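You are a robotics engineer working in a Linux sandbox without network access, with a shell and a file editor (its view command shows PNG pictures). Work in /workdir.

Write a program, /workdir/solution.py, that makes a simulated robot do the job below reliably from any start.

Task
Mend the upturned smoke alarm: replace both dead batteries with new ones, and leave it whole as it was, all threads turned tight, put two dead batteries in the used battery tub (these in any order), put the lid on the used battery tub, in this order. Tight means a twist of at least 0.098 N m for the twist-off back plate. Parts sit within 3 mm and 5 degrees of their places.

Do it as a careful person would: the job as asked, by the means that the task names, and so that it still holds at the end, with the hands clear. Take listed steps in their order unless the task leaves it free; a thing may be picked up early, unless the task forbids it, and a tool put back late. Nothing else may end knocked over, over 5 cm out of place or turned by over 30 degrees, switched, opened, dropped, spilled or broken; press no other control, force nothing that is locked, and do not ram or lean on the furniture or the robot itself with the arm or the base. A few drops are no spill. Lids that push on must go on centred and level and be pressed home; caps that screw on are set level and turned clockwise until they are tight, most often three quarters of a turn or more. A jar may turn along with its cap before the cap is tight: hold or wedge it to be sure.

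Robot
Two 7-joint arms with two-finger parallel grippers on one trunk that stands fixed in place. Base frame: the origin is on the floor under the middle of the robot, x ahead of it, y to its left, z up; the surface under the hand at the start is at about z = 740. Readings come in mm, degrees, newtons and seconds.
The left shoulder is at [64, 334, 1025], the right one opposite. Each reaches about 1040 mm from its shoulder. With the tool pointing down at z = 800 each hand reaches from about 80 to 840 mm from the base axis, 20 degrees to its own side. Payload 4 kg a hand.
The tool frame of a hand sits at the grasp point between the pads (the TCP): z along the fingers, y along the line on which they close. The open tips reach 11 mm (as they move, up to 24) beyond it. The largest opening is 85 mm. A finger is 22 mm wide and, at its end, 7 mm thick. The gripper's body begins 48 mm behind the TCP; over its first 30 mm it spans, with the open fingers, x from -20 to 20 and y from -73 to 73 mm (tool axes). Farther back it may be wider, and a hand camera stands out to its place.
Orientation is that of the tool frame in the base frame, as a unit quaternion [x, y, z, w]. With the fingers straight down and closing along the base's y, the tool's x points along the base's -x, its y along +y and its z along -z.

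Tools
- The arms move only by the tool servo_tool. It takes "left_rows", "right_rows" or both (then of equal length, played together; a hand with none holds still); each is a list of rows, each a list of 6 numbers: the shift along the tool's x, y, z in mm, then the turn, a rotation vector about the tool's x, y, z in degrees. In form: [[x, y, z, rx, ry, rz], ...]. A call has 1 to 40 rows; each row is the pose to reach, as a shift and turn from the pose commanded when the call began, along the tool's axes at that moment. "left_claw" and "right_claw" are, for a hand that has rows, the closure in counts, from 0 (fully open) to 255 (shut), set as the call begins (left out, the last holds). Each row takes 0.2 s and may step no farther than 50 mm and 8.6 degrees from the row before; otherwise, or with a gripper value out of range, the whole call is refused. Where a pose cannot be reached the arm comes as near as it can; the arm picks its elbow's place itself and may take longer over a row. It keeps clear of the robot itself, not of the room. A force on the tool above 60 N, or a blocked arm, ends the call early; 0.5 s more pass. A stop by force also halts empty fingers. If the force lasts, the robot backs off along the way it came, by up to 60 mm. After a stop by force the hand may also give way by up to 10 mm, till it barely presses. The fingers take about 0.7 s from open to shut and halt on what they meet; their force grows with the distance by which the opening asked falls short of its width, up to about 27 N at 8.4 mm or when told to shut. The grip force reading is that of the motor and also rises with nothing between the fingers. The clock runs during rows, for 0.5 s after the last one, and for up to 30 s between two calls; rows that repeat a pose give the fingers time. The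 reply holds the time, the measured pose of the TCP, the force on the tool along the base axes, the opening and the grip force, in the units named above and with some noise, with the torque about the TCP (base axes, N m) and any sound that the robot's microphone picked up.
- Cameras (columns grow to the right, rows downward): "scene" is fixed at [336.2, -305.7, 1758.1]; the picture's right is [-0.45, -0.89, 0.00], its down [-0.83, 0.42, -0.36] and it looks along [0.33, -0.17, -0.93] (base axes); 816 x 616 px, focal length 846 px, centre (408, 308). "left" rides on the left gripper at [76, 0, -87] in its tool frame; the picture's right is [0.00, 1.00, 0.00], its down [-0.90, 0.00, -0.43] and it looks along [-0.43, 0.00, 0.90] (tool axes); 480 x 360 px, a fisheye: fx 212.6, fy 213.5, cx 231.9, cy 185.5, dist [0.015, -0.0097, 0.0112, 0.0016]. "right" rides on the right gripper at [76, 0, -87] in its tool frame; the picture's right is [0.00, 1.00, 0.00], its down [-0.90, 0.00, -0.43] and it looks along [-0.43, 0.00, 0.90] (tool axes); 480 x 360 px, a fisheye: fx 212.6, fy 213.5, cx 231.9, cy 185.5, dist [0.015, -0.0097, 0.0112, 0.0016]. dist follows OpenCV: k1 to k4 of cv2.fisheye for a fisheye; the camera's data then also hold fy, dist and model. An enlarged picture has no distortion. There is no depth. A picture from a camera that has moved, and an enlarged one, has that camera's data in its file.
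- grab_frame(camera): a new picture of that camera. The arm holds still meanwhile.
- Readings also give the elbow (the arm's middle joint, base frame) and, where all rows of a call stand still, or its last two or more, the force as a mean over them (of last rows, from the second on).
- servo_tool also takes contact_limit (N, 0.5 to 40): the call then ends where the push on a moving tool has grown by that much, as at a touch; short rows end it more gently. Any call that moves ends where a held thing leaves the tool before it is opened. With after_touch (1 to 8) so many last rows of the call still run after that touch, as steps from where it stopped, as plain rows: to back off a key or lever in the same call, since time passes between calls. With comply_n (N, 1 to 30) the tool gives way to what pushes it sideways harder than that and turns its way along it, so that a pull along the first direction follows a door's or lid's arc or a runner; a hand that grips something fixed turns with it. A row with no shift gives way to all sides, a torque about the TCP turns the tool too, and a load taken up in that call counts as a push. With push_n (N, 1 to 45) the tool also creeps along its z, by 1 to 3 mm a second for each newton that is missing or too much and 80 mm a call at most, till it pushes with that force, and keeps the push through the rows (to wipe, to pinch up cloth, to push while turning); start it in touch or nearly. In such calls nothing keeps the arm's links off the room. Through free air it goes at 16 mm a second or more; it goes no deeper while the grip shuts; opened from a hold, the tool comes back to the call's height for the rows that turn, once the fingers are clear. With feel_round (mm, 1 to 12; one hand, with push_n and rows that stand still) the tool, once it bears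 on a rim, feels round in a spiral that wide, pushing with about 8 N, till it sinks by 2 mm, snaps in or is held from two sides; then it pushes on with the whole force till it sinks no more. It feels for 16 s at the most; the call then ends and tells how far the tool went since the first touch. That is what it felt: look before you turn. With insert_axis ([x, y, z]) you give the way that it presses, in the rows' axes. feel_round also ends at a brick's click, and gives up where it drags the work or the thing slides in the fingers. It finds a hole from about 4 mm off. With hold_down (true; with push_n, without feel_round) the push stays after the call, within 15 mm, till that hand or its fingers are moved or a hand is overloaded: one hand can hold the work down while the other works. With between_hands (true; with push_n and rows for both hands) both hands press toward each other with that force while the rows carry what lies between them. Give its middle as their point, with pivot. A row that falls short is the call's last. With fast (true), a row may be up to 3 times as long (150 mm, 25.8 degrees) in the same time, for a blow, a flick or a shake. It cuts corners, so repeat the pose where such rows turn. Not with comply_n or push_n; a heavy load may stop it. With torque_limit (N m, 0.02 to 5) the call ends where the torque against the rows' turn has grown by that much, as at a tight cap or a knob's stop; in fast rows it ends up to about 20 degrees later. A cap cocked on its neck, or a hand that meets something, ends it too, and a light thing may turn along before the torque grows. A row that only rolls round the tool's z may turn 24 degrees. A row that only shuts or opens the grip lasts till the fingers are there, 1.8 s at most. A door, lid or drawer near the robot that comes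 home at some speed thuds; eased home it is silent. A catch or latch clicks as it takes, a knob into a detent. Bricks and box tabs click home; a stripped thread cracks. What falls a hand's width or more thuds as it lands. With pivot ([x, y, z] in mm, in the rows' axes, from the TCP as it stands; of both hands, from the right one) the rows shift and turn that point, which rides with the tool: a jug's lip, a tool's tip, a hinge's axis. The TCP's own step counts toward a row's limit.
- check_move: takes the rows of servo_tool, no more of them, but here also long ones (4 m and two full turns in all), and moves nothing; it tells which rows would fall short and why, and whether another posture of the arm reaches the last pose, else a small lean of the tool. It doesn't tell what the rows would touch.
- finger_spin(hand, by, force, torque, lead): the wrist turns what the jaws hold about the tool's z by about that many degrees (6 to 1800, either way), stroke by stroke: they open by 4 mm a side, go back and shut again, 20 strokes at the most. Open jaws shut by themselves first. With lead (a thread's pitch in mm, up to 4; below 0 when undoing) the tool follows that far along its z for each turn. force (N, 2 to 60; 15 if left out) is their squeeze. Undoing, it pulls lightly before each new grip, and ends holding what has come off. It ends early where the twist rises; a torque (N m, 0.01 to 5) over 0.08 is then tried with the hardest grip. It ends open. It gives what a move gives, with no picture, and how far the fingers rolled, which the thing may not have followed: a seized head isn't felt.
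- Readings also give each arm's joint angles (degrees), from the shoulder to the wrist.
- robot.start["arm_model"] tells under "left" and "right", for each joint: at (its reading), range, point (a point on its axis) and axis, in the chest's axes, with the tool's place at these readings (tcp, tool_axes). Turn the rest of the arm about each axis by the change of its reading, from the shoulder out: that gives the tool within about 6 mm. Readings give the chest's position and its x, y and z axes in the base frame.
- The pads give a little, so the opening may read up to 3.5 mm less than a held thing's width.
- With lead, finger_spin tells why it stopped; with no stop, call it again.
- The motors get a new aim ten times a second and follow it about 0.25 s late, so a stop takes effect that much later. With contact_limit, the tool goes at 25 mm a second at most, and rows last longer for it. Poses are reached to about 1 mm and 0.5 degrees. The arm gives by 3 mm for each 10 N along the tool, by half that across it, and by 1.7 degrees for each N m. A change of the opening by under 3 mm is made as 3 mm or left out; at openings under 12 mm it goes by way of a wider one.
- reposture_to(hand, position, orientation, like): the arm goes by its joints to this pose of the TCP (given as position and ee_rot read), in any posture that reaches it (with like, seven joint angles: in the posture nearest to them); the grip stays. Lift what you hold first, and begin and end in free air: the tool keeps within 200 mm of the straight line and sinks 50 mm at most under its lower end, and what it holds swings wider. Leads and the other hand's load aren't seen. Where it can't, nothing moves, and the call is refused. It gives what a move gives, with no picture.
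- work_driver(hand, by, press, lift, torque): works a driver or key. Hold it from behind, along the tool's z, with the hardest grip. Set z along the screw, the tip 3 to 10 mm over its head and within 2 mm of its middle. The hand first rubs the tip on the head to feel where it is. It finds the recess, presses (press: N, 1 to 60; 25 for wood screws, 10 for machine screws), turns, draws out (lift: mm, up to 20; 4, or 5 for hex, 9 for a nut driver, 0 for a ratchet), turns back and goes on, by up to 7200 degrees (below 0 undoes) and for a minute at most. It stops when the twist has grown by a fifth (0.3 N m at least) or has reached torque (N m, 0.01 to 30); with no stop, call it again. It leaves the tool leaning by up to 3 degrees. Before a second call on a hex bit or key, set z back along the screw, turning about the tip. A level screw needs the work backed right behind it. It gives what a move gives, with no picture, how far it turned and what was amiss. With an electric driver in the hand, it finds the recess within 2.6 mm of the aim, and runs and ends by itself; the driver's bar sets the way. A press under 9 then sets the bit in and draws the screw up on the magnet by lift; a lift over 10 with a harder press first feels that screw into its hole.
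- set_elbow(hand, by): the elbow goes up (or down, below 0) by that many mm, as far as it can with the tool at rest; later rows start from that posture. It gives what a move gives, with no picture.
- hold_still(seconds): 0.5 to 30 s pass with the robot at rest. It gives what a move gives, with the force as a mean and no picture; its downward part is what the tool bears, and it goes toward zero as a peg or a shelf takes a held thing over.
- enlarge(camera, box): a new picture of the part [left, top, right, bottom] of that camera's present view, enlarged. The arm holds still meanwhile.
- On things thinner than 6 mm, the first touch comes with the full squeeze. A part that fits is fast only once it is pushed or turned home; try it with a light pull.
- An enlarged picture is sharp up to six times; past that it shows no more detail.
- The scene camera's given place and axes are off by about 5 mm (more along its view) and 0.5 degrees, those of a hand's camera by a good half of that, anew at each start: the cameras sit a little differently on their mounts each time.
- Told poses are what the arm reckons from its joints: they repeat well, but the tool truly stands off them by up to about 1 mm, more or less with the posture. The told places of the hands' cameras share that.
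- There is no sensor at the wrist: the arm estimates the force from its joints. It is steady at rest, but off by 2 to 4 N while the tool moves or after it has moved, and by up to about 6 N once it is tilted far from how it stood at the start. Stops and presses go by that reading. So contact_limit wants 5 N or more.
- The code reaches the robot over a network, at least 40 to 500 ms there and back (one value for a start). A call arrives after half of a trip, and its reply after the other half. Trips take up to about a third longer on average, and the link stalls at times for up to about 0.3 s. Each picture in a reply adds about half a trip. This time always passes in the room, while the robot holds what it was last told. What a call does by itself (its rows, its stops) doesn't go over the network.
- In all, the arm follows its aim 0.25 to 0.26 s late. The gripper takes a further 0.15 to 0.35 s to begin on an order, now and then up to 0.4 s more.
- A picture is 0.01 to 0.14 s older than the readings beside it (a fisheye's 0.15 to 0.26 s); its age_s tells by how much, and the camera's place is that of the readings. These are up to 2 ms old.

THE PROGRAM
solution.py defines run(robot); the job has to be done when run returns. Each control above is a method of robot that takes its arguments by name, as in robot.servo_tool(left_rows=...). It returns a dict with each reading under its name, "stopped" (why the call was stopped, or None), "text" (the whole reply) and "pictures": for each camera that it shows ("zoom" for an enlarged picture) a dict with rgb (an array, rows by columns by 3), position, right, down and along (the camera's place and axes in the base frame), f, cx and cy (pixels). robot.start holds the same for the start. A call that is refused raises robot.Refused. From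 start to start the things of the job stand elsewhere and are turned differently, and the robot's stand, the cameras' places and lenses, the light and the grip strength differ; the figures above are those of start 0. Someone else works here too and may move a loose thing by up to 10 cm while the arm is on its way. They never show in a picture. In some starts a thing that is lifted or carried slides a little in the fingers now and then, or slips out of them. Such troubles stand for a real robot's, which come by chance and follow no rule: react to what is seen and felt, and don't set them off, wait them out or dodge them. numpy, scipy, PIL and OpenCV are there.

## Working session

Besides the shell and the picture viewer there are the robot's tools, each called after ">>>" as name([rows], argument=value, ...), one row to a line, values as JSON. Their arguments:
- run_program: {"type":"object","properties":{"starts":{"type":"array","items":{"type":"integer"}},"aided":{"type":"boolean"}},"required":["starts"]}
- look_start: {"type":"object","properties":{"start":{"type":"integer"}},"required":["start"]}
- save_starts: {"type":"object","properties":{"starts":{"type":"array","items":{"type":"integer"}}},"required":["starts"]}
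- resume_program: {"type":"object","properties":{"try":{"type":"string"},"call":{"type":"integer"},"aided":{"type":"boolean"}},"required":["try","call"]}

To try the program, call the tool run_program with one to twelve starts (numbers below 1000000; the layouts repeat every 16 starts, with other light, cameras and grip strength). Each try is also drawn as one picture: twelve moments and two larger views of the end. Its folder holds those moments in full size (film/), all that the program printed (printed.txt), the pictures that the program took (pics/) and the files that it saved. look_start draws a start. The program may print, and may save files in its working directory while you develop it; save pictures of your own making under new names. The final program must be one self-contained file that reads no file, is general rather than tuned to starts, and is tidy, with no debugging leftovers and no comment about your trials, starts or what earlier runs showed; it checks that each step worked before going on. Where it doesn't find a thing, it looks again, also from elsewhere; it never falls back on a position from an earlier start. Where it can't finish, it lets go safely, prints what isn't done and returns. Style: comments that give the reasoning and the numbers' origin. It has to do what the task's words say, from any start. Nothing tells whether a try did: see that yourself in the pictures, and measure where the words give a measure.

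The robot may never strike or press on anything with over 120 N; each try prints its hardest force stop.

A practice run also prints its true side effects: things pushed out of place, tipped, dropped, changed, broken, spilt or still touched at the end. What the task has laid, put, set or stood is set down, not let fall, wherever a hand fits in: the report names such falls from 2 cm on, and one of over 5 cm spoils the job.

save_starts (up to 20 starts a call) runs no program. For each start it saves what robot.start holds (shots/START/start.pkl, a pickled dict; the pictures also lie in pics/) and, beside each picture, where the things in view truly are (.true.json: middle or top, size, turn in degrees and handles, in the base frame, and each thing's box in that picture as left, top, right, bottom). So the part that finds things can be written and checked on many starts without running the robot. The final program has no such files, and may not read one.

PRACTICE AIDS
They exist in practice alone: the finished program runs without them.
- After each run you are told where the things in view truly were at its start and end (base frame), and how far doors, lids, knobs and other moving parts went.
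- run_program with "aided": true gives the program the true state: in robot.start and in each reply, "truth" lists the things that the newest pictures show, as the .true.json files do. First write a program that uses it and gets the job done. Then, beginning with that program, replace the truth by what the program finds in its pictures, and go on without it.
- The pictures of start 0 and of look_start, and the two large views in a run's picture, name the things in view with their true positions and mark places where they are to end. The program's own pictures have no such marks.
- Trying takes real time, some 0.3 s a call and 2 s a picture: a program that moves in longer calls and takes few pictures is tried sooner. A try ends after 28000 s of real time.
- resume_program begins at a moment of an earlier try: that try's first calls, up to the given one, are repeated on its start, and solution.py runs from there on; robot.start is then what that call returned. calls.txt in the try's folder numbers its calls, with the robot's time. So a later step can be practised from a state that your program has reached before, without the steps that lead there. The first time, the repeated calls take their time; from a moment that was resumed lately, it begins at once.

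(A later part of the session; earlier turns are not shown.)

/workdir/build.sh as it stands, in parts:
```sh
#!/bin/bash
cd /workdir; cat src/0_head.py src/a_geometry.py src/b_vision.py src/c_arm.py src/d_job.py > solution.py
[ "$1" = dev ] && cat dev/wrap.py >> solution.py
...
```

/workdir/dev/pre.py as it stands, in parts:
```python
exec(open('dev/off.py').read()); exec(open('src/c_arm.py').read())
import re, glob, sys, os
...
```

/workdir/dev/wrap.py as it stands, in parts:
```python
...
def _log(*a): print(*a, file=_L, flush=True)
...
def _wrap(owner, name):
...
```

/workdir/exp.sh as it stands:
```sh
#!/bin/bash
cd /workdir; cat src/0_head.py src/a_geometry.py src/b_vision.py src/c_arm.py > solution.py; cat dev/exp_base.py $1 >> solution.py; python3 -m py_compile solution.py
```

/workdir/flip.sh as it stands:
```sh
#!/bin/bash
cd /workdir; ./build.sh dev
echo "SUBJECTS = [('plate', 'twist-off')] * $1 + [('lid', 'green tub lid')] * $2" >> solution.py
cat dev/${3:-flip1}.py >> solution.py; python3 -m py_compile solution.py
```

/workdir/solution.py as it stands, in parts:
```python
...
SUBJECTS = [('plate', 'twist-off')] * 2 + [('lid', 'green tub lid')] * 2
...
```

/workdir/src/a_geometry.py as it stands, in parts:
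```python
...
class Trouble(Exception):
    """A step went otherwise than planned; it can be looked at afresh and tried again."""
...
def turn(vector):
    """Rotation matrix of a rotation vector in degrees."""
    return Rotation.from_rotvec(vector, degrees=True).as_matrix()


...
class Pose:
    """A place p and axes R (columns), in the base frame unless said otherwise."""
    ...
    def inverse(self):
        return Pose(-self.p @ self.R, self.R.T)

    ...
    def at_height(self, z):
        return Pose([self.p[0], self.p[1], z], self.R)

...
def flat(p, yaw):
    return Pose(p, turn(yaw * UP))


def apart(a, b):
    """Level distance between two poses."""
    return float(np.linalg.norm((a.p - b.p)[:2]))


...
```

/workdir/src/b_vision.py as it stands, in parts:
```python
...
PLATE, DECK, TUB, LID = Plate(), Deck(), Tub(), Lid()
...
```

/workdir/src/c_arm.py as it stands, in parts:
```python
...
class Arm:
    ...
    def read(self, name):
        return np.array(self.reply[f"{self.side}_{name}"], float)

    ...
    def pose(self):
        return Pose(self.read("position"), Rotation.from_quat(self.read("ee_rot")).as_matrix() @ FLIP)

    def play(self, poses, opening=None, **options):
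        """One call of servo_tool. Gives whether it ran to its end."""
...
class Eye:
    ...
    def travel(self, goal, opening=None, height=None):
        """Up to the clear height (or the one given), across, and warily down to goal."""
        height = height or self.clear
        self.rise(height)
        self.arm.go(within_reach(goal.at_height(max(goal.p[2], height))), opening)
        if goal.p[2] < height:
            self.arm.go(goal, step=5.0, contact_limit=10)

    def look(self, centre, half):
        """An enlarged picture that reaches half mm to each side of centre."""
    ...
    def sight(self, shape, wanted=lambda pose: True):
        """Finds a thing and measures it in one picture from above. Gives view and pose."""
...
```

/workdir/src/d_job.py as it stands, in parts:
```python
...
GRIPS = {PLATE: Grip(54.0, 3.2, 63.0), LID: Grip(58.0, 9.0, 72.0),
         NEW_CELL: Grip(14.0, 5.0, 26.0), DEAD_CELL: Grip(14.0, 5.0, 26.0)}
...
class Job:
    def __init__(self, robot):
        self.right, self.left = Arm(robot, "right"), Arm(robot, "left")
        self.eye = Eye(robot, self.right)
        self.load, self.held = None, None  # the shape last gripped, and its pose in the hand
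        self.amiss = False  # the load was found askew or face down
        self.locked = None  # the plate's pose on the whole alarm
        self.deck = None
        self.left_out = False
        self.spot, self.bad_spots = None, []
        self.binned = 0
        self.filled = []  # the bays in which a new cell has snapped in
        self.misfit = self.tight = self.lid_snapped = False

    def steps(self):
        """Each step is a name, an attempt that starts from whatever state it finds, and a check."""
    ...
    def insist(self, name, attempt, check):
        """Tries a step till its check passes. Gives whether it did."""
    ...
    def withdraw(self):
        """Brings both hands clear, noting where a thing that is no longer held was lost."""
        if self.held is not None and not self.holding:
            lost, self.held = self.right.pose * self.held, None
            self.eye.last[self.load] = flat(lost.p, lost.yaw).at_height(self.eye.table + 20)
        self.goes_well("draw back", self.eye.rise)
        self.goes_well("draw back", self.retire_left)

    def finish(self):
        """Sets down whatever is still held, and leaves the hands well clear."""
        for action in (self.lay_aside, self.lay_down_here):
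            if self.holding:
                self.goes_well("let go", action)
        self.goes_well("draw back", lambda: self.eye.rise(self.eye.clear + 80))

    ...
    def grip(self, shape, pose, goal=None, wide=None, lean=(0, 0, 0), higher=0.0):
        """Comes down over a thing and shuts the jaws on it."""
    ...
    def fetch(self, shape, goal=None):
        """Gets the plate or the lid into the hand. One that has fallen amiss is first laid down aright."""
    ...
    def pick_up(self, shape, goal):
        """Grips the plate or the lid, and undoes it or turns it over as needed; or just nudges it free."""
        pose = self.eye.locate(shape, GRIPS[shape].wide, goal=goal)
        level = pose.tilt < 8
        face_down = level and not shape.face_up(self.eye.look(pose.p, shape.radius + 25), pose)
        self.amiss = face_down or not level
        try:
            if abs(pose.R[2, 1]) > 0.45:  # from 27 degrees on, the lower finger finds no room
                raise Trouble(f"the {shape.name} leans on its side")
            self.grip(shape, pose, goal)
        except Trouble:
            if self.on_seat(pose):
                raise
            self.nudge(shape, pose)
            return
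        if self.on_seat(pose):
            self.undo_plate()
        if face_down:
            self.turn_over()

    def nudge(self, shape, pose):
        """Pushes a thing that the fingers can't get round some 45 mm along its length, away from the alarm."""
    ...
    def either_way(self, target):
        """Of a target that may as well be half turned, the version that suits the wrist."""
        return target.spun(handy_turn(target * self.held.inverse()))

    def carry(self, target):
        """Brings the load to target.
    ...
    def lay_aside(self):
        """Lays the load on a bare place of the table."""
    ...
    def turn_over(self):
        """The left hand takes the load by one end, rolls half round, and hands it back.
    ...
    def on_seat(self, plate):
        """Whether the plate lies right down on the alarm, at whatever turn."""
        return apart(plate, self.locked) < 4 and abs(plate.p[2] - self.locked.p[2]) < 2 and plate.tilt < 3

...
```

>>> run_program(starts=[149,151,152,153,154,155], aided=true)

```text
start 149: the program ran to its end; ended at 1777 s after 825 calls; force stops 0; side effects: sv tub/cap on the floor; sv tub was pushed out of place; picture: runs/048_start149/film.png
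truly, at the start (base frame, mm): fresh battery middle [633.0, -647.0, 751.0], turned -52.0 degrees; fresh battery middle [671.0, -618.0, 751.0], turned 128.0 degrees; twist-off back plate middle [650.0, -420.0, 795.0], turned -90.0 degrees; dead battery middle [664.0, -421.0, 783.0], turned -90.0 degrees; used battery tub top [408.0, -268.0, 744.0], turned -151.0 degrees; used battery tub middle [408.0, -268.0, 758.0], turned -151.0 degrees; orange terminal plug middle [546.0, -41.0, 756.0], turned -90.0 degrees; white terminal plug middle [546.0, 11.0, 756.0], turned -90.0 degrees; yellow terminal plug middle [546.0, -93.0, 756.0], turned -90.0 degrees; blue terminal plug middle [546.0, 63.0, 756.0], turned -90.0 degrees; grey relay middle [604.0, 11.0, 758.0], turned -90.0 degrees; red fuse carrier middle [604.0, -41.0, 756.0], turned -90.0 degrees; red fuse carrier middle [604.0, -93.0, 756.0], turned -90.0 degrees; grey relay middle [604.0, 63.0, 758.0], turned -90.0 degrees; small clear tray middle [652.0, -632.0, 746.0], turned -52.0 degrees; dark parts holder middle [645.0, -15.0, 748.0], turned -90.0 degrees
truly, at the end (base frame, mm): fresh battery middle [633.0, -647.0, 751.0], turned -52.0 degrees; fresh battery middle [671.0, -618.0, 751.0], turned 128.0 degrees; twist-off back plate middle [510.0, -420.0, 744.0], turned 0.0 degrees; dead battery middle [636.0, -421.0, 783.0], turned -89.0 degrees; dead battery middle [665.0, -421.0, 783.0], turned -89.0 degrees; used battery tub top [290.0, -264.0, 744.0], turned -17.0 degrees; used battery tub middle [290.0, -264.0, 758.0], turned -17.0 degrees; yellow terminal plug middle [546.0, -93.0, 756.0], turned -90.0 degrees; red fuse carrier middle [604.0, -93.0, 756.0], turned -90.0 degrees; orange terminal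 plug middle [546.0, -41.0, 756.0], turned -90.0 degrees; red fuse carrier middle [604.0, -41.0, 756.0], turned -90.0 degrees; wing nut middle [662.0, -93.0, 755.0], turned -90.0 degrees; white terminal plug middle [546.0, 11.0, 756.0], turned -90.0 degrees; brass thumb nut middle [662.0, -41.0, 753.0], turned -90.0 degrees; grey relay middle [604.0, 11.0, 758.0], turned -90.0 degrees; dark parts holder middle [645.0, -15.0, 748.0], turned -90.0 degrees
While trying to recover: the jaws met 54 mm instead of 64
twist-off right True 5.4 ([511.0, -420.0, 744.0], 0)
While trying to recover: the jaws met 54 mm instead of 64
twist-off left True 4.9 ([510.0, -420.0, 744.0], 0)
While trying to recover: the jaws met 58 mm instead of 68
green tub lid left True 11.8 ([580.0, -542.0, 745.0], 0)
While trying to recover: the jaws met 58 mm instead of 68
While trying to recover: the lid can't be got hold of
While trying to recover: the lid is nowhere to be seen
While trying to recover: the lid is nowhere to be seen
While trying to recover: the lid is nowhere to be seen
While trying to recover: the lid is nowhere to be seen
While trying to recover: the lid is nowhere to be seen
t recent call last):
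  File "solution.py", line 1444, in run
    try: _run(_R(robot))
         ~~~~^^^^^^^^^^^
  File "solution.py", line 1479, in _run
    p = job.eye.locate(shape, GRIPS[shape].wide); _X['fail'] = None
  File "solution.py", line 1401, in f
    try: r = g(self, *a, **k)
             ~^^^^^^^^^^^^^^^
  File "solution.py", line 746, in locate
    above, pose = self.sight(shape, wanted)
                  ~~~~~~~~~~^^^^^^^^^^^^^^^
  File "solution.py", line 733, in sight
    raise Trouble(f"the {shape.name} is nowhere to be seen")
<run_path>.Trouble: the lid is nowhere to be seen

start 151: the program ran to its end; ended at 1274 s after 635 calls; force stops 0; side effects: none; picture: runs/048_start151/film.png
truly, at the start (base frame, mm): fresh battery middle [659.0, -625.0, 751.0], turned -92.0 degrees; fresh battery middle [707.0, -627.0, 751.0], turned 88.0 degrees; twist-off back plate middle [650.0, -420.0, 795.0], turned -90.0 degrees; dead battery middle [664.0, -421.0, 783.0], turned -90.0 degrees; used battery tub top [547.0, -574.0, 744.0], turned 89.0 degrees; used battery tub middle [547.0, -574.0, 758.0], turned 89.0 degrees; white terminal plug middle [546.0, 11.0, 756.0], turned -90.0 degrees; orange terminal plug middle [546.0, -41.0, 756.0], turned -90.0 degrees; grey relay middle [604.0, 11.0, 758.0], turned -90.0 degrees; red fuse carrier middle [604.0, -41.0, 756.0], turned -90.0 degrees; blue terminal plug middle [546.0, 63.0, 756.0], turned -90.0 degrees; yellow terminal plug middle [546.0, -93.0, 756.0], turned -90.0 degrees; grey relay middle [604.0, 63.0, 758.0], turned -90.0 degrees; red fuse carrier middle [604.0, -93.0, 756.0], turned -90.0 degrees; brass thumb nut middle [662.0, 11.0, 753.0], turned -90.0 degrees; brass thumb nut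 middle [662.0, -41.0, 753.0], turned -90.0 degrees
truly, at the end (base frame, mm): fresh battery middle [659.0, -625.0, 751.0], turned -92.0 degrees; fresh battery middle [707.0, -627.0, 751.0], turned 88.0 degrees; twist-off back plate middle [511.0, -419.0, 744.0], turned 0.0 degrees; dead battery middle [635.0, -421.0, 783.0], turned -88.0 degrees; dead battery middle [664.0, -420.0, 783.0], turned -88.0 degrees; used battery tub top [547.0, -574.0, 744.0], turned 89.0 degrees; used battery tub middle [547.0, -574.0, 758.0], turned 89.0 degrees; green tub lid middle [581.0, -299.0, 745.0], turned -60.0 degrees; upturned smoke alarm middle [650.0, -420.0, 771.0], turned -88.0 degrees; red fuse carrier middle [604.0, -93.0, 756.0], turned -90.0 degrees; yellow terminal plug middle [546.0, -93.0, 756.0], turned -90.0 degrees; wing nut middle [662.0, -93.0, 755.0], turned -90.0 degrees; red fuse carrier middle [604.0, -41.0, 756.0], turned -90.0 degrees; orange terminal plug middle [546.0, -41.0, 756.0], turned -90.0 degrees; brass thumb nut middle [662.0, -41.0, 753.0], turned -90.0 degrees; display unit middle [733.0, -67.0, 757.0], turned -90.0 degrees
While trying to recover: the jaws met 54 mm instead of 64
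While trying to recover: it slipped out of the fingers
twist-off right True 5.1 ([510.0, -420.0, 744.0], 0)
While trying to recover: the jaws met 54 mm instead of 64
twist-off left True 5.1 ([511.0, -419.0, 744.0], 0)
While trying to recover: the jaws met 58 mm instead of 68
green tub lid left True 11.2 ([581.0, -299.0, 745.0], 0)
While trying to recover: the jaws met 58 mm instead of 68
While trying to recover: it slipped out of the fingers
green tub lid right True 11.0 ([581.0, -299.0, 745.0], 0)

start 152: the program ran to its end; ended at 1373 s after 614 calls; force stops 0; side effects: fp plug orange tipped; fp plug orange was pushed out of place; sv tub was pushed out of place; fp holder was pushed out of place; picture: runs/048_start152/film.png
truly, at the start (base frame, mm): fresh battery middle [528.0, -602.0, 751.0], turned -100.0 degrees; fresh battery middle [575.0, -610.0, 751.0], turned 80.0 degrees; twist-off back plate middle [650.0, -420.0, 795.0], turned -90.0 degrees; dead battery middle [665.0, -421.0, 783.0], turned -90.0 degrees; used battery tub top [538.0, -234.0, 744.0], turned 165.0 degrees; used battery tub middle [538.0, -234.0, 758.0], turned 165.0 degrees; orange terminal plug middle [546.0, -41.0, 756.0], turned -90.0 degrees; white terminal plug middle [546.0, 11.0, 756.0], turned -90.0 degrees; yellow terminal plug middle [546.0, -93.0, 756.0], turned -90.0 degrees; blue terminal plug middle [546.0, 63.0, 756.0], turned -90.0 degrees; upturned smoke alarm middle [650.0, -420.0, 771.0], turned -90.0 degrees; small clear tray middle [551.0, -606.0, 746.0], turned -100.0 degrees; red fuse carrier middle [604.0, -41.0, 756.0], turned -90.0 degrees; grey relay middle [604.0, 11.0, 758.0], turned -90.0 degrees; red fuse carrier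 middle [604.0, -93.0, 756.0], turned -90.0 degrees; grey relay middle [604.0, 63.0, 758.0], turned -90.0 degrees
truly, at the end (base frame, mm): fresh battery middle [528.0, -602.0, 751.0], turned -100.0 degrees; fresh battery middle [575.0, -610.0, 751.0], turned 80.0 degrees; twist-off back plate middle [511.0, -419.0, 744.0], turned 1.0 degrees; dead battery middle [636.0, -421.0, 783.0], turned -89.0 degrees; dead battery middle [665.0, -420.0, 783.0], turned -89.0 degrees; used battery tub top [560.0, -184.0, 744.0], turned 128.0 degrees; used battery tub middle [560.0, -184.0, 758.0], turned 128.0 degrees; green tub lid middle [694.0, -580.0, 745.0], turned 105.0 degrees; upturned smoke alarm middle [650.0, -420.0, 771.0], turned -89.0 degrees; small clear tray middle [551.0, -606.0, 746.0], turned -100.0 degrees; battery leaflet middle [864.0, -412.0, 873.0], turned -91.0 degrees; blue terminal plug middle [582.0, 100.0, 756.0], turned -90.0 degrees; white terminal plug middle [582.0, 48.0, 756.0], turned -90.0 degrees; orange terminal plug middle [598.0, -2.0, 756.0], turned -90.0 degrees; yellow terminal plug middle [582.0, -57.0, 756.0], turned -90.0 degrees; grey relay middle [639.0, 100.0, 758.0], turned -89.0 degrees
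SETUP TROUBLE stopped in row 15 (right hand): the held thing left the tool; the commanded pose is now the measured one
While trying to recover: it slipped out of the fingers
twist-off right True 5.4 ([510.0, -420.0, 744.0], 0)
While trying to recover: the jaws met 54 mm instead of 64
twist-off left True 5.0 ([511.0, -420.0, 744.0], 0)
While trying to recover: the jaws met 58 mm instead of 68
While trying to recover: it slipped out of the fingers
green tub lid left True 11.9 ([693.0, -579.0, 745.0], 0)
SETUP TROUBLE it slipped out of the fingers
While trying to recover: the jaws met 58 mm instead of 68
While trying to recover: the lid can't be got hold of
green tub lid right True 12.3 ([694.0, -580.0, 745.0], 0)

start 153: the program ran to its end; ended at 1219 s after 610 calls; force stops 0; side effects: none; picture: runs/048_start153/film.png
truly, at the start (base frame, mm): fresh battery middle [601.0, -552.0, 751.0], turned -121.0 degrees; fresh battery middle [642.0, -576.0, 751.0], turned 59.0 degrees; twist-off back plate middle [650.0, -420.0, 795.0], turned -90.0 degrees; used battery tub top [587.0, -230.0, 744.0], turned -168.0 degrees; used battery tub middle [587.0, -230.0, 758.0], turned -168.0 degrees; small clear tray middle [621.0, -564.0, 746.0], turned -121.0 degrees; white terminal plug middle [546.0, 11.0, 756.0], turned -90.0 degrees; orange terminal plug middle [546.0, -41.0, 756.0], turned -90.0 degrees; blue terminal plug middle [546.0, 63.0, 756.0], turned -90.0 degrees; yellow terminal plug middle [546.0, -93.0, 756.0], turned -90.0 degrees; upturned smoke alarm middle [650.0, -420.0, 771.0], turned -90.0 degrees; grey relay middle [604.0, 11.0, 758.0], turned -90.0 degrees; red fuse carrier middle [604.0, -41.0, 756.0], turned -90.0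 degrees; grey relay middle [604.0, 63.0, 758.0], turned -90.0 degrees; red fuse carrier middle [604.0, -93.0, 756.0], turned -90.0 degrees; dark parts holder middle [645.0, -15.0, 748.0], turned -90.0 degrees
truly, at the end (base frame, mm): fresh battery middle [601.0, -552.0, 751.0], turned -121.0 degrees; fresh battery middle [642.0, -576.0, 751.0], turned 59.0 degrees; twist-off back plate middle [510.0, -421.0, 744.0], turned 0.0 degrees; dead battery middle [636.0, -421.0, 783.0], turned -88.0 degrees; dead battery middle [665.0, -420.0, 783.0], turned -88.0 degrees; used battery tub top [587.0, -230.0, 744.0], turned -168.0 degrees; used battery tub middle [587.0, -230.0, 758.0], turned -168.0 degrees; green tub lid middle [442.0, -300.0, 745.0], turned -30.0 degrees; upturned smoke alarm middle [650.0, -420.0, 771.0], turned -88.0 degrees; yellow terminal plug middle [546.0, -93.0, 756.0], turned -90.0 degrees; red fuse carrier middle [604.0, -93.0, 756.0], turned -90.0 degrees; orange terminal plug middle [546.0, -41.0, 756.0], turned -90.0 degrees; blue terminal plug middle [546.0, 63.0, 756.0], turned -90.0 degrees; white terminal plug middle [546.0, 11.0, 756.0], turned -90.0 degrees; wing nut middle [662.0, -93.0, 755.0], turned -90.0 degrees; red fuse carrier middle [604.0, -41.0, 756.0], turned -90.0 degrees
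While trying to recover: the jaws met 54 mm instead of 64
twist-off right True 4.7 ([509.0, -421.0, 744.0], 0)
While trying to recover: the jaws met 54 mm instead of 64
twist-off left True 5.0 ([510.0, -421.0, 744.0], 0)
While trying to recover: the jaws met 58 mm instead of 68
green tub lid left True 11.4 ([443.0, -300.0, 745.0], 0)
While trying to recover: the jaws met 58 mm instead of 68
green tub lid right True 11.4 ([442.0, -300.0, 745.0], 0)

start 154: the program ran to its end; ended at 1141 s after 561 calls; force stops 0; side effects: none; picture: runs/048_start154/film.png
truly, at the start (base frame, mm): fresh battery middle [629.0, -619.0, 751.0], turned -70.0 degrees; fresh battery middle [674.0, -602.0, 751.0], turned 110.0 degrees; twist-off back plate middle [650.0, -470.0, 795.0], turned -90.0 degrees; dead battery middle [664.0, -471.0, 783.0], turned -90.0 degrees; used battery tub top [521.0, -656.0, 744.0], turned -81.0 degrees; used battery tub middle [521.0, -656.0, 758.0], turned -81.0 degrees; orange terminal plug middle [546.0, -91.0, 756.0], turned -90.0 degrees; yellow terminal plug middle [546.0, -143.0, 756.0], turned -90.0 degrees; white terminal plug middle [546.0, -39.0, 756.0], turned -90.0 degrees; red fuse carrier middle [604.0, -91.0, 756.0], turned -90.0 degrees; red fuse carrier middle [604.0, -143.0, 756.0], turned -90.0 degrees; grey relay middle [604.0, -39.0, 758.0], turned -90.0 degrees; blue terminal plug middle [546.0, 13.0, 756.0], turned -90.0 degrees; grey relay middle [604.0, 13.0, 758.0], turned -90.0 degrees; brass thumb nut middle [662.0, -91.0, 753.0], turned -90.0 degrees; dark parts holder middle [645.0, -65.0, 748.0], turned -90.0 degrees
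truly, at the end (base frame, mm): fresh battery middle [629.0, -619.0, 751.0], turned -70.0 degrees; fresh battery middle [674.0, -602.0, 751.0], turned 110.0 degrees; twist-off back plate middle [509.0, -470.0, 744.0], turned 0.0 degrees; dead battery middle [636.0, -471.0, 783.0], turned -89.0 degrees; dead battery middle [665.0, -470.0, 783.0], turned -89.0 degrees; used battery tub top [521.0, -656.0, 744.0], turned -81.0 degrees; used battery tub middle [521.0, -656.0, 758.0], turned -81.0 degrees; green tub lid middle [581.0, -349.0, 745.0], turned -60.0 degrees; upturned smoke alarm middle [650.0, -470.0, 771.0], turned -89.0 degrees; red fuse carrier middle [604.0, -143.0, 756.0], turned -90.0 degrees; yellow terminal plug middle [546.0, -143.0, 756.0], turned -90.0 degrees; wing nut middle [662.0, -143.0, 755.0], turned -90.0 degrees; red fuse carrier middle [604.0, -91.0, 756.0], turned -90.0 degrees; orange terminal plug middle [546.0, -91.0, 756.0], turned -90.0 degrees; brass thumb nut middle [662.0, -91.0, 753.0], turned -90.0 degrees; display unit middle [733.0, -117.0, 757.0], turned -90.0 degrees
While trying to recover: the jaws met 54 mm instead of 64
twist-off right True 4.8 ([511.0, -470.0, 744.0], 0)
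While trying to recover: the jaws met 54 mm instead of 64
twist-off left True 5.1 ([509.0, -470.0, 744.0], 0)
While trying to recover: the jaws met 58 mm instead of 68
green tub lid left True 11.6 ([581.0, -350.0, 745.0], 0)
While trying to recover: the jaws met 58 mm instead of 68
green tub lid right True 11.7 ([581.0, -349.0, 745.0], 0)

start 155: the program ran to its end; ended at 1346 s after 596 calls; force stops 0; side effects: none; picture: runs/048_start155/film.png
truly, at the start (base frame, mm): fresh battery middle [637.0, -640.0, 751.0], turned -61.0 degrees; fresh battery middle [678.0, -616.0, 751.0], turned 119.0 degrees; twist-off back plate middle [650.0, -420.0, 795.0], turned -90.0 degrees; dead battery middle [635.0, -421.0, 783.0], turned -90.0 degrees; dead battery middle [664.0, -421.0, 783.0], turned -90.0 degrees; used battery tub top [389.0, -260.0, 744.0], turned -139.0 degrees; used battery tub middle [389.0, -260.0, 758.0], turned -139.0 degrees; small clear tray middle [658.0, -628.0, 746.0], turned -61.0 degrees; yellow terminal plug middle [546.0, -93.0, 756.0], turned -90.0 degrees; orange terminal plug middle [546.0, -41.0, 756.0], turned -90.0 degrees; white terminal plug middle [546.0, 11.0, 756.0], turned -90.0 degrees; red fuse carrier middle [604.0, -93.0, 756.0], turned -90.0 degrees; red fuse carrier middle [604.0, -41.0, 756.0], turned -90.0 degrees; upturned smoke alarm middle [650.0, -420.0, 771.0], turned -90.0 degrees; blue terminal plug middle [546.0, 63.0, 756.0], turned -90.0 degrees; grey relay middle [604.0, 11.0, 758.0], turned -90.0 degrees
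truly, at the end (base frame, mm): fresh battery middle [637.0, -640.0, 751.0], turned -61.0 degrees; fresh battery middle [678.0, -616.0, 751.0], turned 119.0 degrees; twist-off back plate middle [511.0, -421.0, 744.0], turned 1.0 degrees; dead battery middle [635.0, -421.0, 783.0], turned -89.0 degrees; dead battery middle [664.0, -420.0, 783.0], turned -89.0 degrees; used battery tub top [405.0, -259.0, 744.0], turned -138.0 degrees; used battery tub middle [405.0, -259.0, 758.0], turned -138.0 degrees; green tub lid middle [719.0, -300.0, 745.0], turned 60.0 degrees; upturned smoke alarm middle [649.0, -420.0, 771.0], turned -89.0 degrees; battery leaflet middle [907.0, -386.0, 873.0], turned -92.0 degrees; wing nut middle [662.0, -93.0, 755.0], turned -90.0 degrees; display unit middle [733.0, -67.0, 757.0], turned -90.0 degrees; red fuse carrier middle [604.0, -93.0, 756.0], turned -90.0 degrees; brass thumb nut middle [662.0, -41.0, 753.0], turned -90.0 degrees; yellow terminal plug middle [546.0, -93.0, 756.0], turned -90.0 degrees; blue terminal plug middle [546.0, 63.0, 756.0], turned -90.0 degrees
While trying to recover: the jaws met 54 mm instead of 64
twist-off right True 5.3 ([509.0, -421.0, 744.0], 0)
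While trying to recover: the jaws met 54 mm instead of 64
twist-off left True 5.2 ([511.0, -421.0, 744.0], 0)
While trying to recover: the jaws met 58 mm instead of 68
green tub lid left True 11.6 ([721.0, -299.0, 745.0], 0)
While trying to recover: the jaws met 58 mm instead of 68
green tub lid right True 11.7 ([719.0, -300.0, 745.0], 0)
```

```bash
cd /workdir; grep -h " l \[" runs/048_*/log.txt | grep -o "elb [0-9]*" | sort | head -2; for s in 149 152; do echo == $s; grep -n "> nudge\|TROUBLE\|<  locate\|> grip\|<  feel" runs/048_start$s/log.txt | cut -c1-150 | awk '/58 mm instead/{n++} n>=4' | head -48; done
```

```text
elb 1147
elb 1148
== 149
956:<  turn_over TROUBLE the jaws met 58 mm instead of 68
957:<  pick_up TROUBLE the jaws met 58 mm instead of 68
958:<  fetch TROUBLE the jaws met 58 mm instead of 68
965:<  feel 41.32
1003:<  locate [ 476.  -269.9  766.3] y-72.1 l[-12.2  37.2]
1004:> nudge lid [ 476.  -269.9  766.3] y-72.1 l[-12.2  37.2]
1039:<  locate [ 460.5 -227.7  765.7] y108.5 l[-12.2  37.4]
1040:> nudge lid [ 460.5 -227.7  765.7] y108.5 l[-12.2  37.4]
1078:<  locate [ 432.8 -189.4  766.3] y-51.8 l[-24.7  31.2]
1079:> nudge lid [ 432.8 -189.4  766.3] y-51.8 l[-24.7  31.2]
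1117:<  locate [ 391.4 -165.7  766.2] y-30.2 l[-34.2  20.1]
1118:> nudge lid [ 391.4 -165.7  766.2] y-30.2 l[-34.2  20.1]
1156:<  locate [ 344.3 -158.1  765.6] y171.8 l[-39.   6.]
1157:> nudge lid [ 344.3 -158.1  765.6] y171.8 l[-39.   6.]
1195:<  locate [ 297.8 -168.5  766.6] y13.7 l[-38.5  -9. ]
1196:> nudge lid [ 297.8 -168.5  766.6] y13.7 l[-38.5  -9. ]
1200:<  fetch TROUBLE the lid can't be got hold of
1238:<  locate [ 258.1 -195.1  766.1] y-144.4 l[-33. -21.]
1239:> nudge lid [ 258.1 -195.1  766.1] y-144.4 l[-33. -21.]
1277:<  locate [ 232.5 -235.2  765.9] y59.9 l[-19.8 -33.4]
1278:> nudge lid [ 232.5 -235.2  765.9] y59.9 l[-19.8 -33.4]
1337:<  locate TROUBLE the lid is nowhere to be seen
1338:<  pick_up TROUBLE the lid is nowhere to be seen
1339:<  fetch TROUBLE the lid is nowhere to be seen
1397:<  locate TROUBLE the lid is nowhere to be seen
1398:<  pick_up TROUBLE the lid is nowhere to be seen
1399:<  fetch TROUBLE the lid is nowhere to be seen
1457:<  locate TROUBLE the lid is nowhere to be seen
1458:<  pick_up TROUBLE the lid is nowhere to be seen
1459:<  fetch TROUBLE the lid is nowhere to be seen
1517:<  locate TROUBLE the lid is nowhere to be seen
1518:<  pick_up TROUBLE the lid is nowhere to be seen
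1519:<  fetch TROUBLE the lid is nowhere to be seen
1577:<  locate TROUBLE the lid is nowhere to be seen
1578:<  pick_up TROUBLE the lid is nowhere to be seen
1579:<  fetch TROUBLE the lid is nowhere to be seen
1636:<  locate TROUBLE the lid is nowhere to be seen
== 152
860:<  turn_over TROUBLE the jaws met 58 mm instead of 68
861:<  pick_up TROUBLE the jaws met 58 mm instead of 68
862:<  fetch TROUBLE the jaws met 58 mm instead of 68
868:<  feel 48.37
909:<  locate [ 464.  -261.1  766.2] y-98.2 l[ -5.8 -38.7]
910:> nudge lid [ 464.  -261.1  766.2] y-98.2 l[ -5.8 -38.7]
945:<  locate [ 471.7 -216.5  765.5] y-98.4 l[ -5.8 -38.6]
946:> nudge lid [ 471.7 -216.5  765.5] y-98.4 l[ -5.8 -38.6]
981:<  locate [ 482.1 -172.4  766.2] y-101.8 l[ -8.6 -38.8]
982:> nudge lid [ 482.1 -172.4  766.2] y-101.8 l[ -8.6 -38.8]
1017:<  locate [ 499.3 -130.1  766.3] y68.1 l[-14.  -36.4]
1018:> nudge lid [ 499.3 -130.1  766.3] y68.1 l[-14.  -36.4]
1040:<  locate [503.7 -94.8 758.1] y72.6 l[ -0.5 -10. ]
1041:> grip lid [503.7 -94.8 758.1] y72.6 l[ -0.5 -10. ] None
1048:<  feel 6.28
1049:<  grip TROUBLE the fingers don't get down beside the lid
1050:> nudge lid [503.7 -94.8 758.1] y72.6 l[ -0.5 -10. ]
1073:<  locate [508.3 -69.1 758.4] y67.0 l[-1.  -9.5]
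1074:> grip lid [508.3 -69.1 758.4] y67.0 l[-1.  -9.5] None
1081:<  feel 6.18
1082:<  grip TROUBLE the fingers don't get down beside the lid
1083:> nudge lid [508.3 -69.1 758.4] y67.0 l[-1.  -9.5]
1088:<  fetch TROUBLE the lid can't be got hold of
1111:<  locate [514.3 -49.4 757. ] y55.3 l[-1.1 -7.7]
1113:> grip lid [514.3 -49.4 757. ] y55.3 l[-1.1 -7.7] None
1120:<  feel 8.45
1121:<  grip TROUBLE the fingers don't get down beside the lid
1122:> nudge lid [514.3 -49.4 757. ] y55.3 l[-1.1 -7.7]
1165:<  locate [551.6 -25.7 762.7] y34.0 l[  7.5 -13.3]
1166:> grip lid [551.6 -25.7 762.7] y34.0 l[  7.5 -13.3] None
1173:<  feel 6.97
1174:<  grip TROUBLE the fingers don't get down beside the lid
1175:> nudge lid [551.6 -25.7 762.7] y34.0 l[  7.5 -13.3]
1214:<  locate [578.3  -7.8 763.9] y30.7 l[  0.8 -12. ]
1215:> grip lid [578.3  -7.8 763.9] y30.7 l[  0.8 -12. ] None
1222:<  feel -0.60
1243:<  feel 14.18
1265:<  locate [ 691.6 -578.6  750.3] y104.9 l[-0.8 -0.5]
1267:> grip lid [ 691.6 -578.6  750.3] y104.9 l[-0.8 -0.5] None
1272:<  feel -0.28
1291:<  feel 8.64
1312:<  locate [ 693.1 -579.9  751. ] y104.8 l[-0.3 -0.6]
```

```bash
cd /workdir; for d in runs/03[0-9]_*; do [ -f $d/log.txt ] && grep -q "> nudge" $d/log.txt && echo $d $(grep "> nudge\|DROP" $d/log.txt | awk '{printf "%s ", ($2=="nudge"? "n" substr($3,1,1):"D")}'); done; python3 - <<'E'
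def sub(p,a,b):
    s=open(p).read(); assert s.count(a)==1,(p,a,s.count(a)); open(p,'w').write(s.replace(a,b))
V='src/b_vision.py'; A='src/c_arm.py'; J='src/d_job.py'
sub(J,'''        try:
            if abs(pose.R[2, 1]) > 0.45:  # from 27 degrees on, the lower finger finds no room
                raise Trouble(f"the {shape.name} leans on its side")
            self.grip(shape, pose, goal)
''','''        # For the lower finger to find room, the hand leans sideways by 20 degrees at most. Up to a
        # limit set by its thickness, a steeper thing is gripped as if laid back about its lower edge.
        roll = np.degrees(np.arcsin(pose.R[2, 1]))
        edge = Pose([0, -np.sign(roll) * GRIPS[shape].width / 2, 0])
        laid_back = pose * Pose(edge.p, turn([np.clip(roll, -20, 20) - roll, 0, 0])) * edge.inverse()
        try:
            if abs(roll) > (50 if shape is LID else 27):
                raise Trouble(f"the {shape.name} leans on its side")
            self.grip(shape, laid_back, goal)
''')
sub(J,'''            if self.on_seat(pose):
                raise
            self.nudge(shape, pose)
            return
''','''            if self.on_seat(pose) or self.nudges >= 3:  # further on, it might shove other things along
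                raise
            self.nudge(shape, pose)
            self.nudges += 1
            return
        self.nudges = 0
''')
sub(J,'''        self.amiss = False  # the load was found askew or face down
''','''        self.amiss = False  # the load was found askew or face down
        self.nudges = 0  # since the last grip
''')
E
cat > dev/drops2.py <<'E'

# ======================================================================== DEV ONLY: the lid falls at the tub's side
_wrap(Job, 'turn_over'); _wrap(Job, 'pick_up')
def _truth(job, name, near):
    job.eye.travel(job.right.aim.at_height(job.eye.clear + 60), 85)
    job.eye.look(near.at_height(750).p, 150)
    t = [t for t in _S['truth'] if name in t['name']]
    return t[0] if t else None
def _run(robot):
    import os
    rng = np.random.default_rng(int.from_bytes(os.urandom(4), 'little'))
    job = Job(robot); steps = job.steps()
    for s in steps[:1]: job.insist(*s)
    for shape, name in SUBJECTS:
        shape = LID
        try:
            job.fetch(shape)
            if rng.random() < 0.25: job.turn_over(); print('down', end=' ')
            tub = job.eye.sight(TUB)[1]
            side = max((-1, 1), key=lambda s: -abs(apart(tub * Pose([0, 60 * s, 0]), job.locked) - 220))
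            at = job.either_way(tub * flat([rng.uniform(-30, 30), side * rng.uniform(28, 52), rng.choice([20, 30, 62])], rng.uniform(-30, 30)))
            job.carry(at)
            job.right.width = 0; job.right.play([job.right.aim], GRIPS[shape].width + 5); job.right.play([job.right.aim] * 3)
            near = job.right.pose * job.held
            job.withdraw()
            t = _truth(job, name, near)
            _log('DROPPED', name, t and (t['centre'], t['tilt']))
            print('DROP', t and (round(t['centre'][2]), t['tilt']), end=' ')
            job.bad_spots = []
            n = _S['n']; done = []
            ok = job.insist('recover', lambda: (job.fetch(shape), job.lay_aside(), done.append(1)), lambda: bool(done))
            t = _truth(job, name, job.eye.last[shape])
            print('->', ok, _S['n'] - n, t and (round(t['centre'][2]), t['tilt']), 'tub moved', round(apart(tub, job.eye.sight(TUB)[1])))
            if not ok: break
        except Trouble as e:
            print('TROUBLE', e); job.withdraw()
    job.finish()
E
./flip.sh 0 6 drops2
```

```text
runs/038_start94 D D D nl nl D D D
runs/038_start97 D D D nl D D D
1455 solution.py
```

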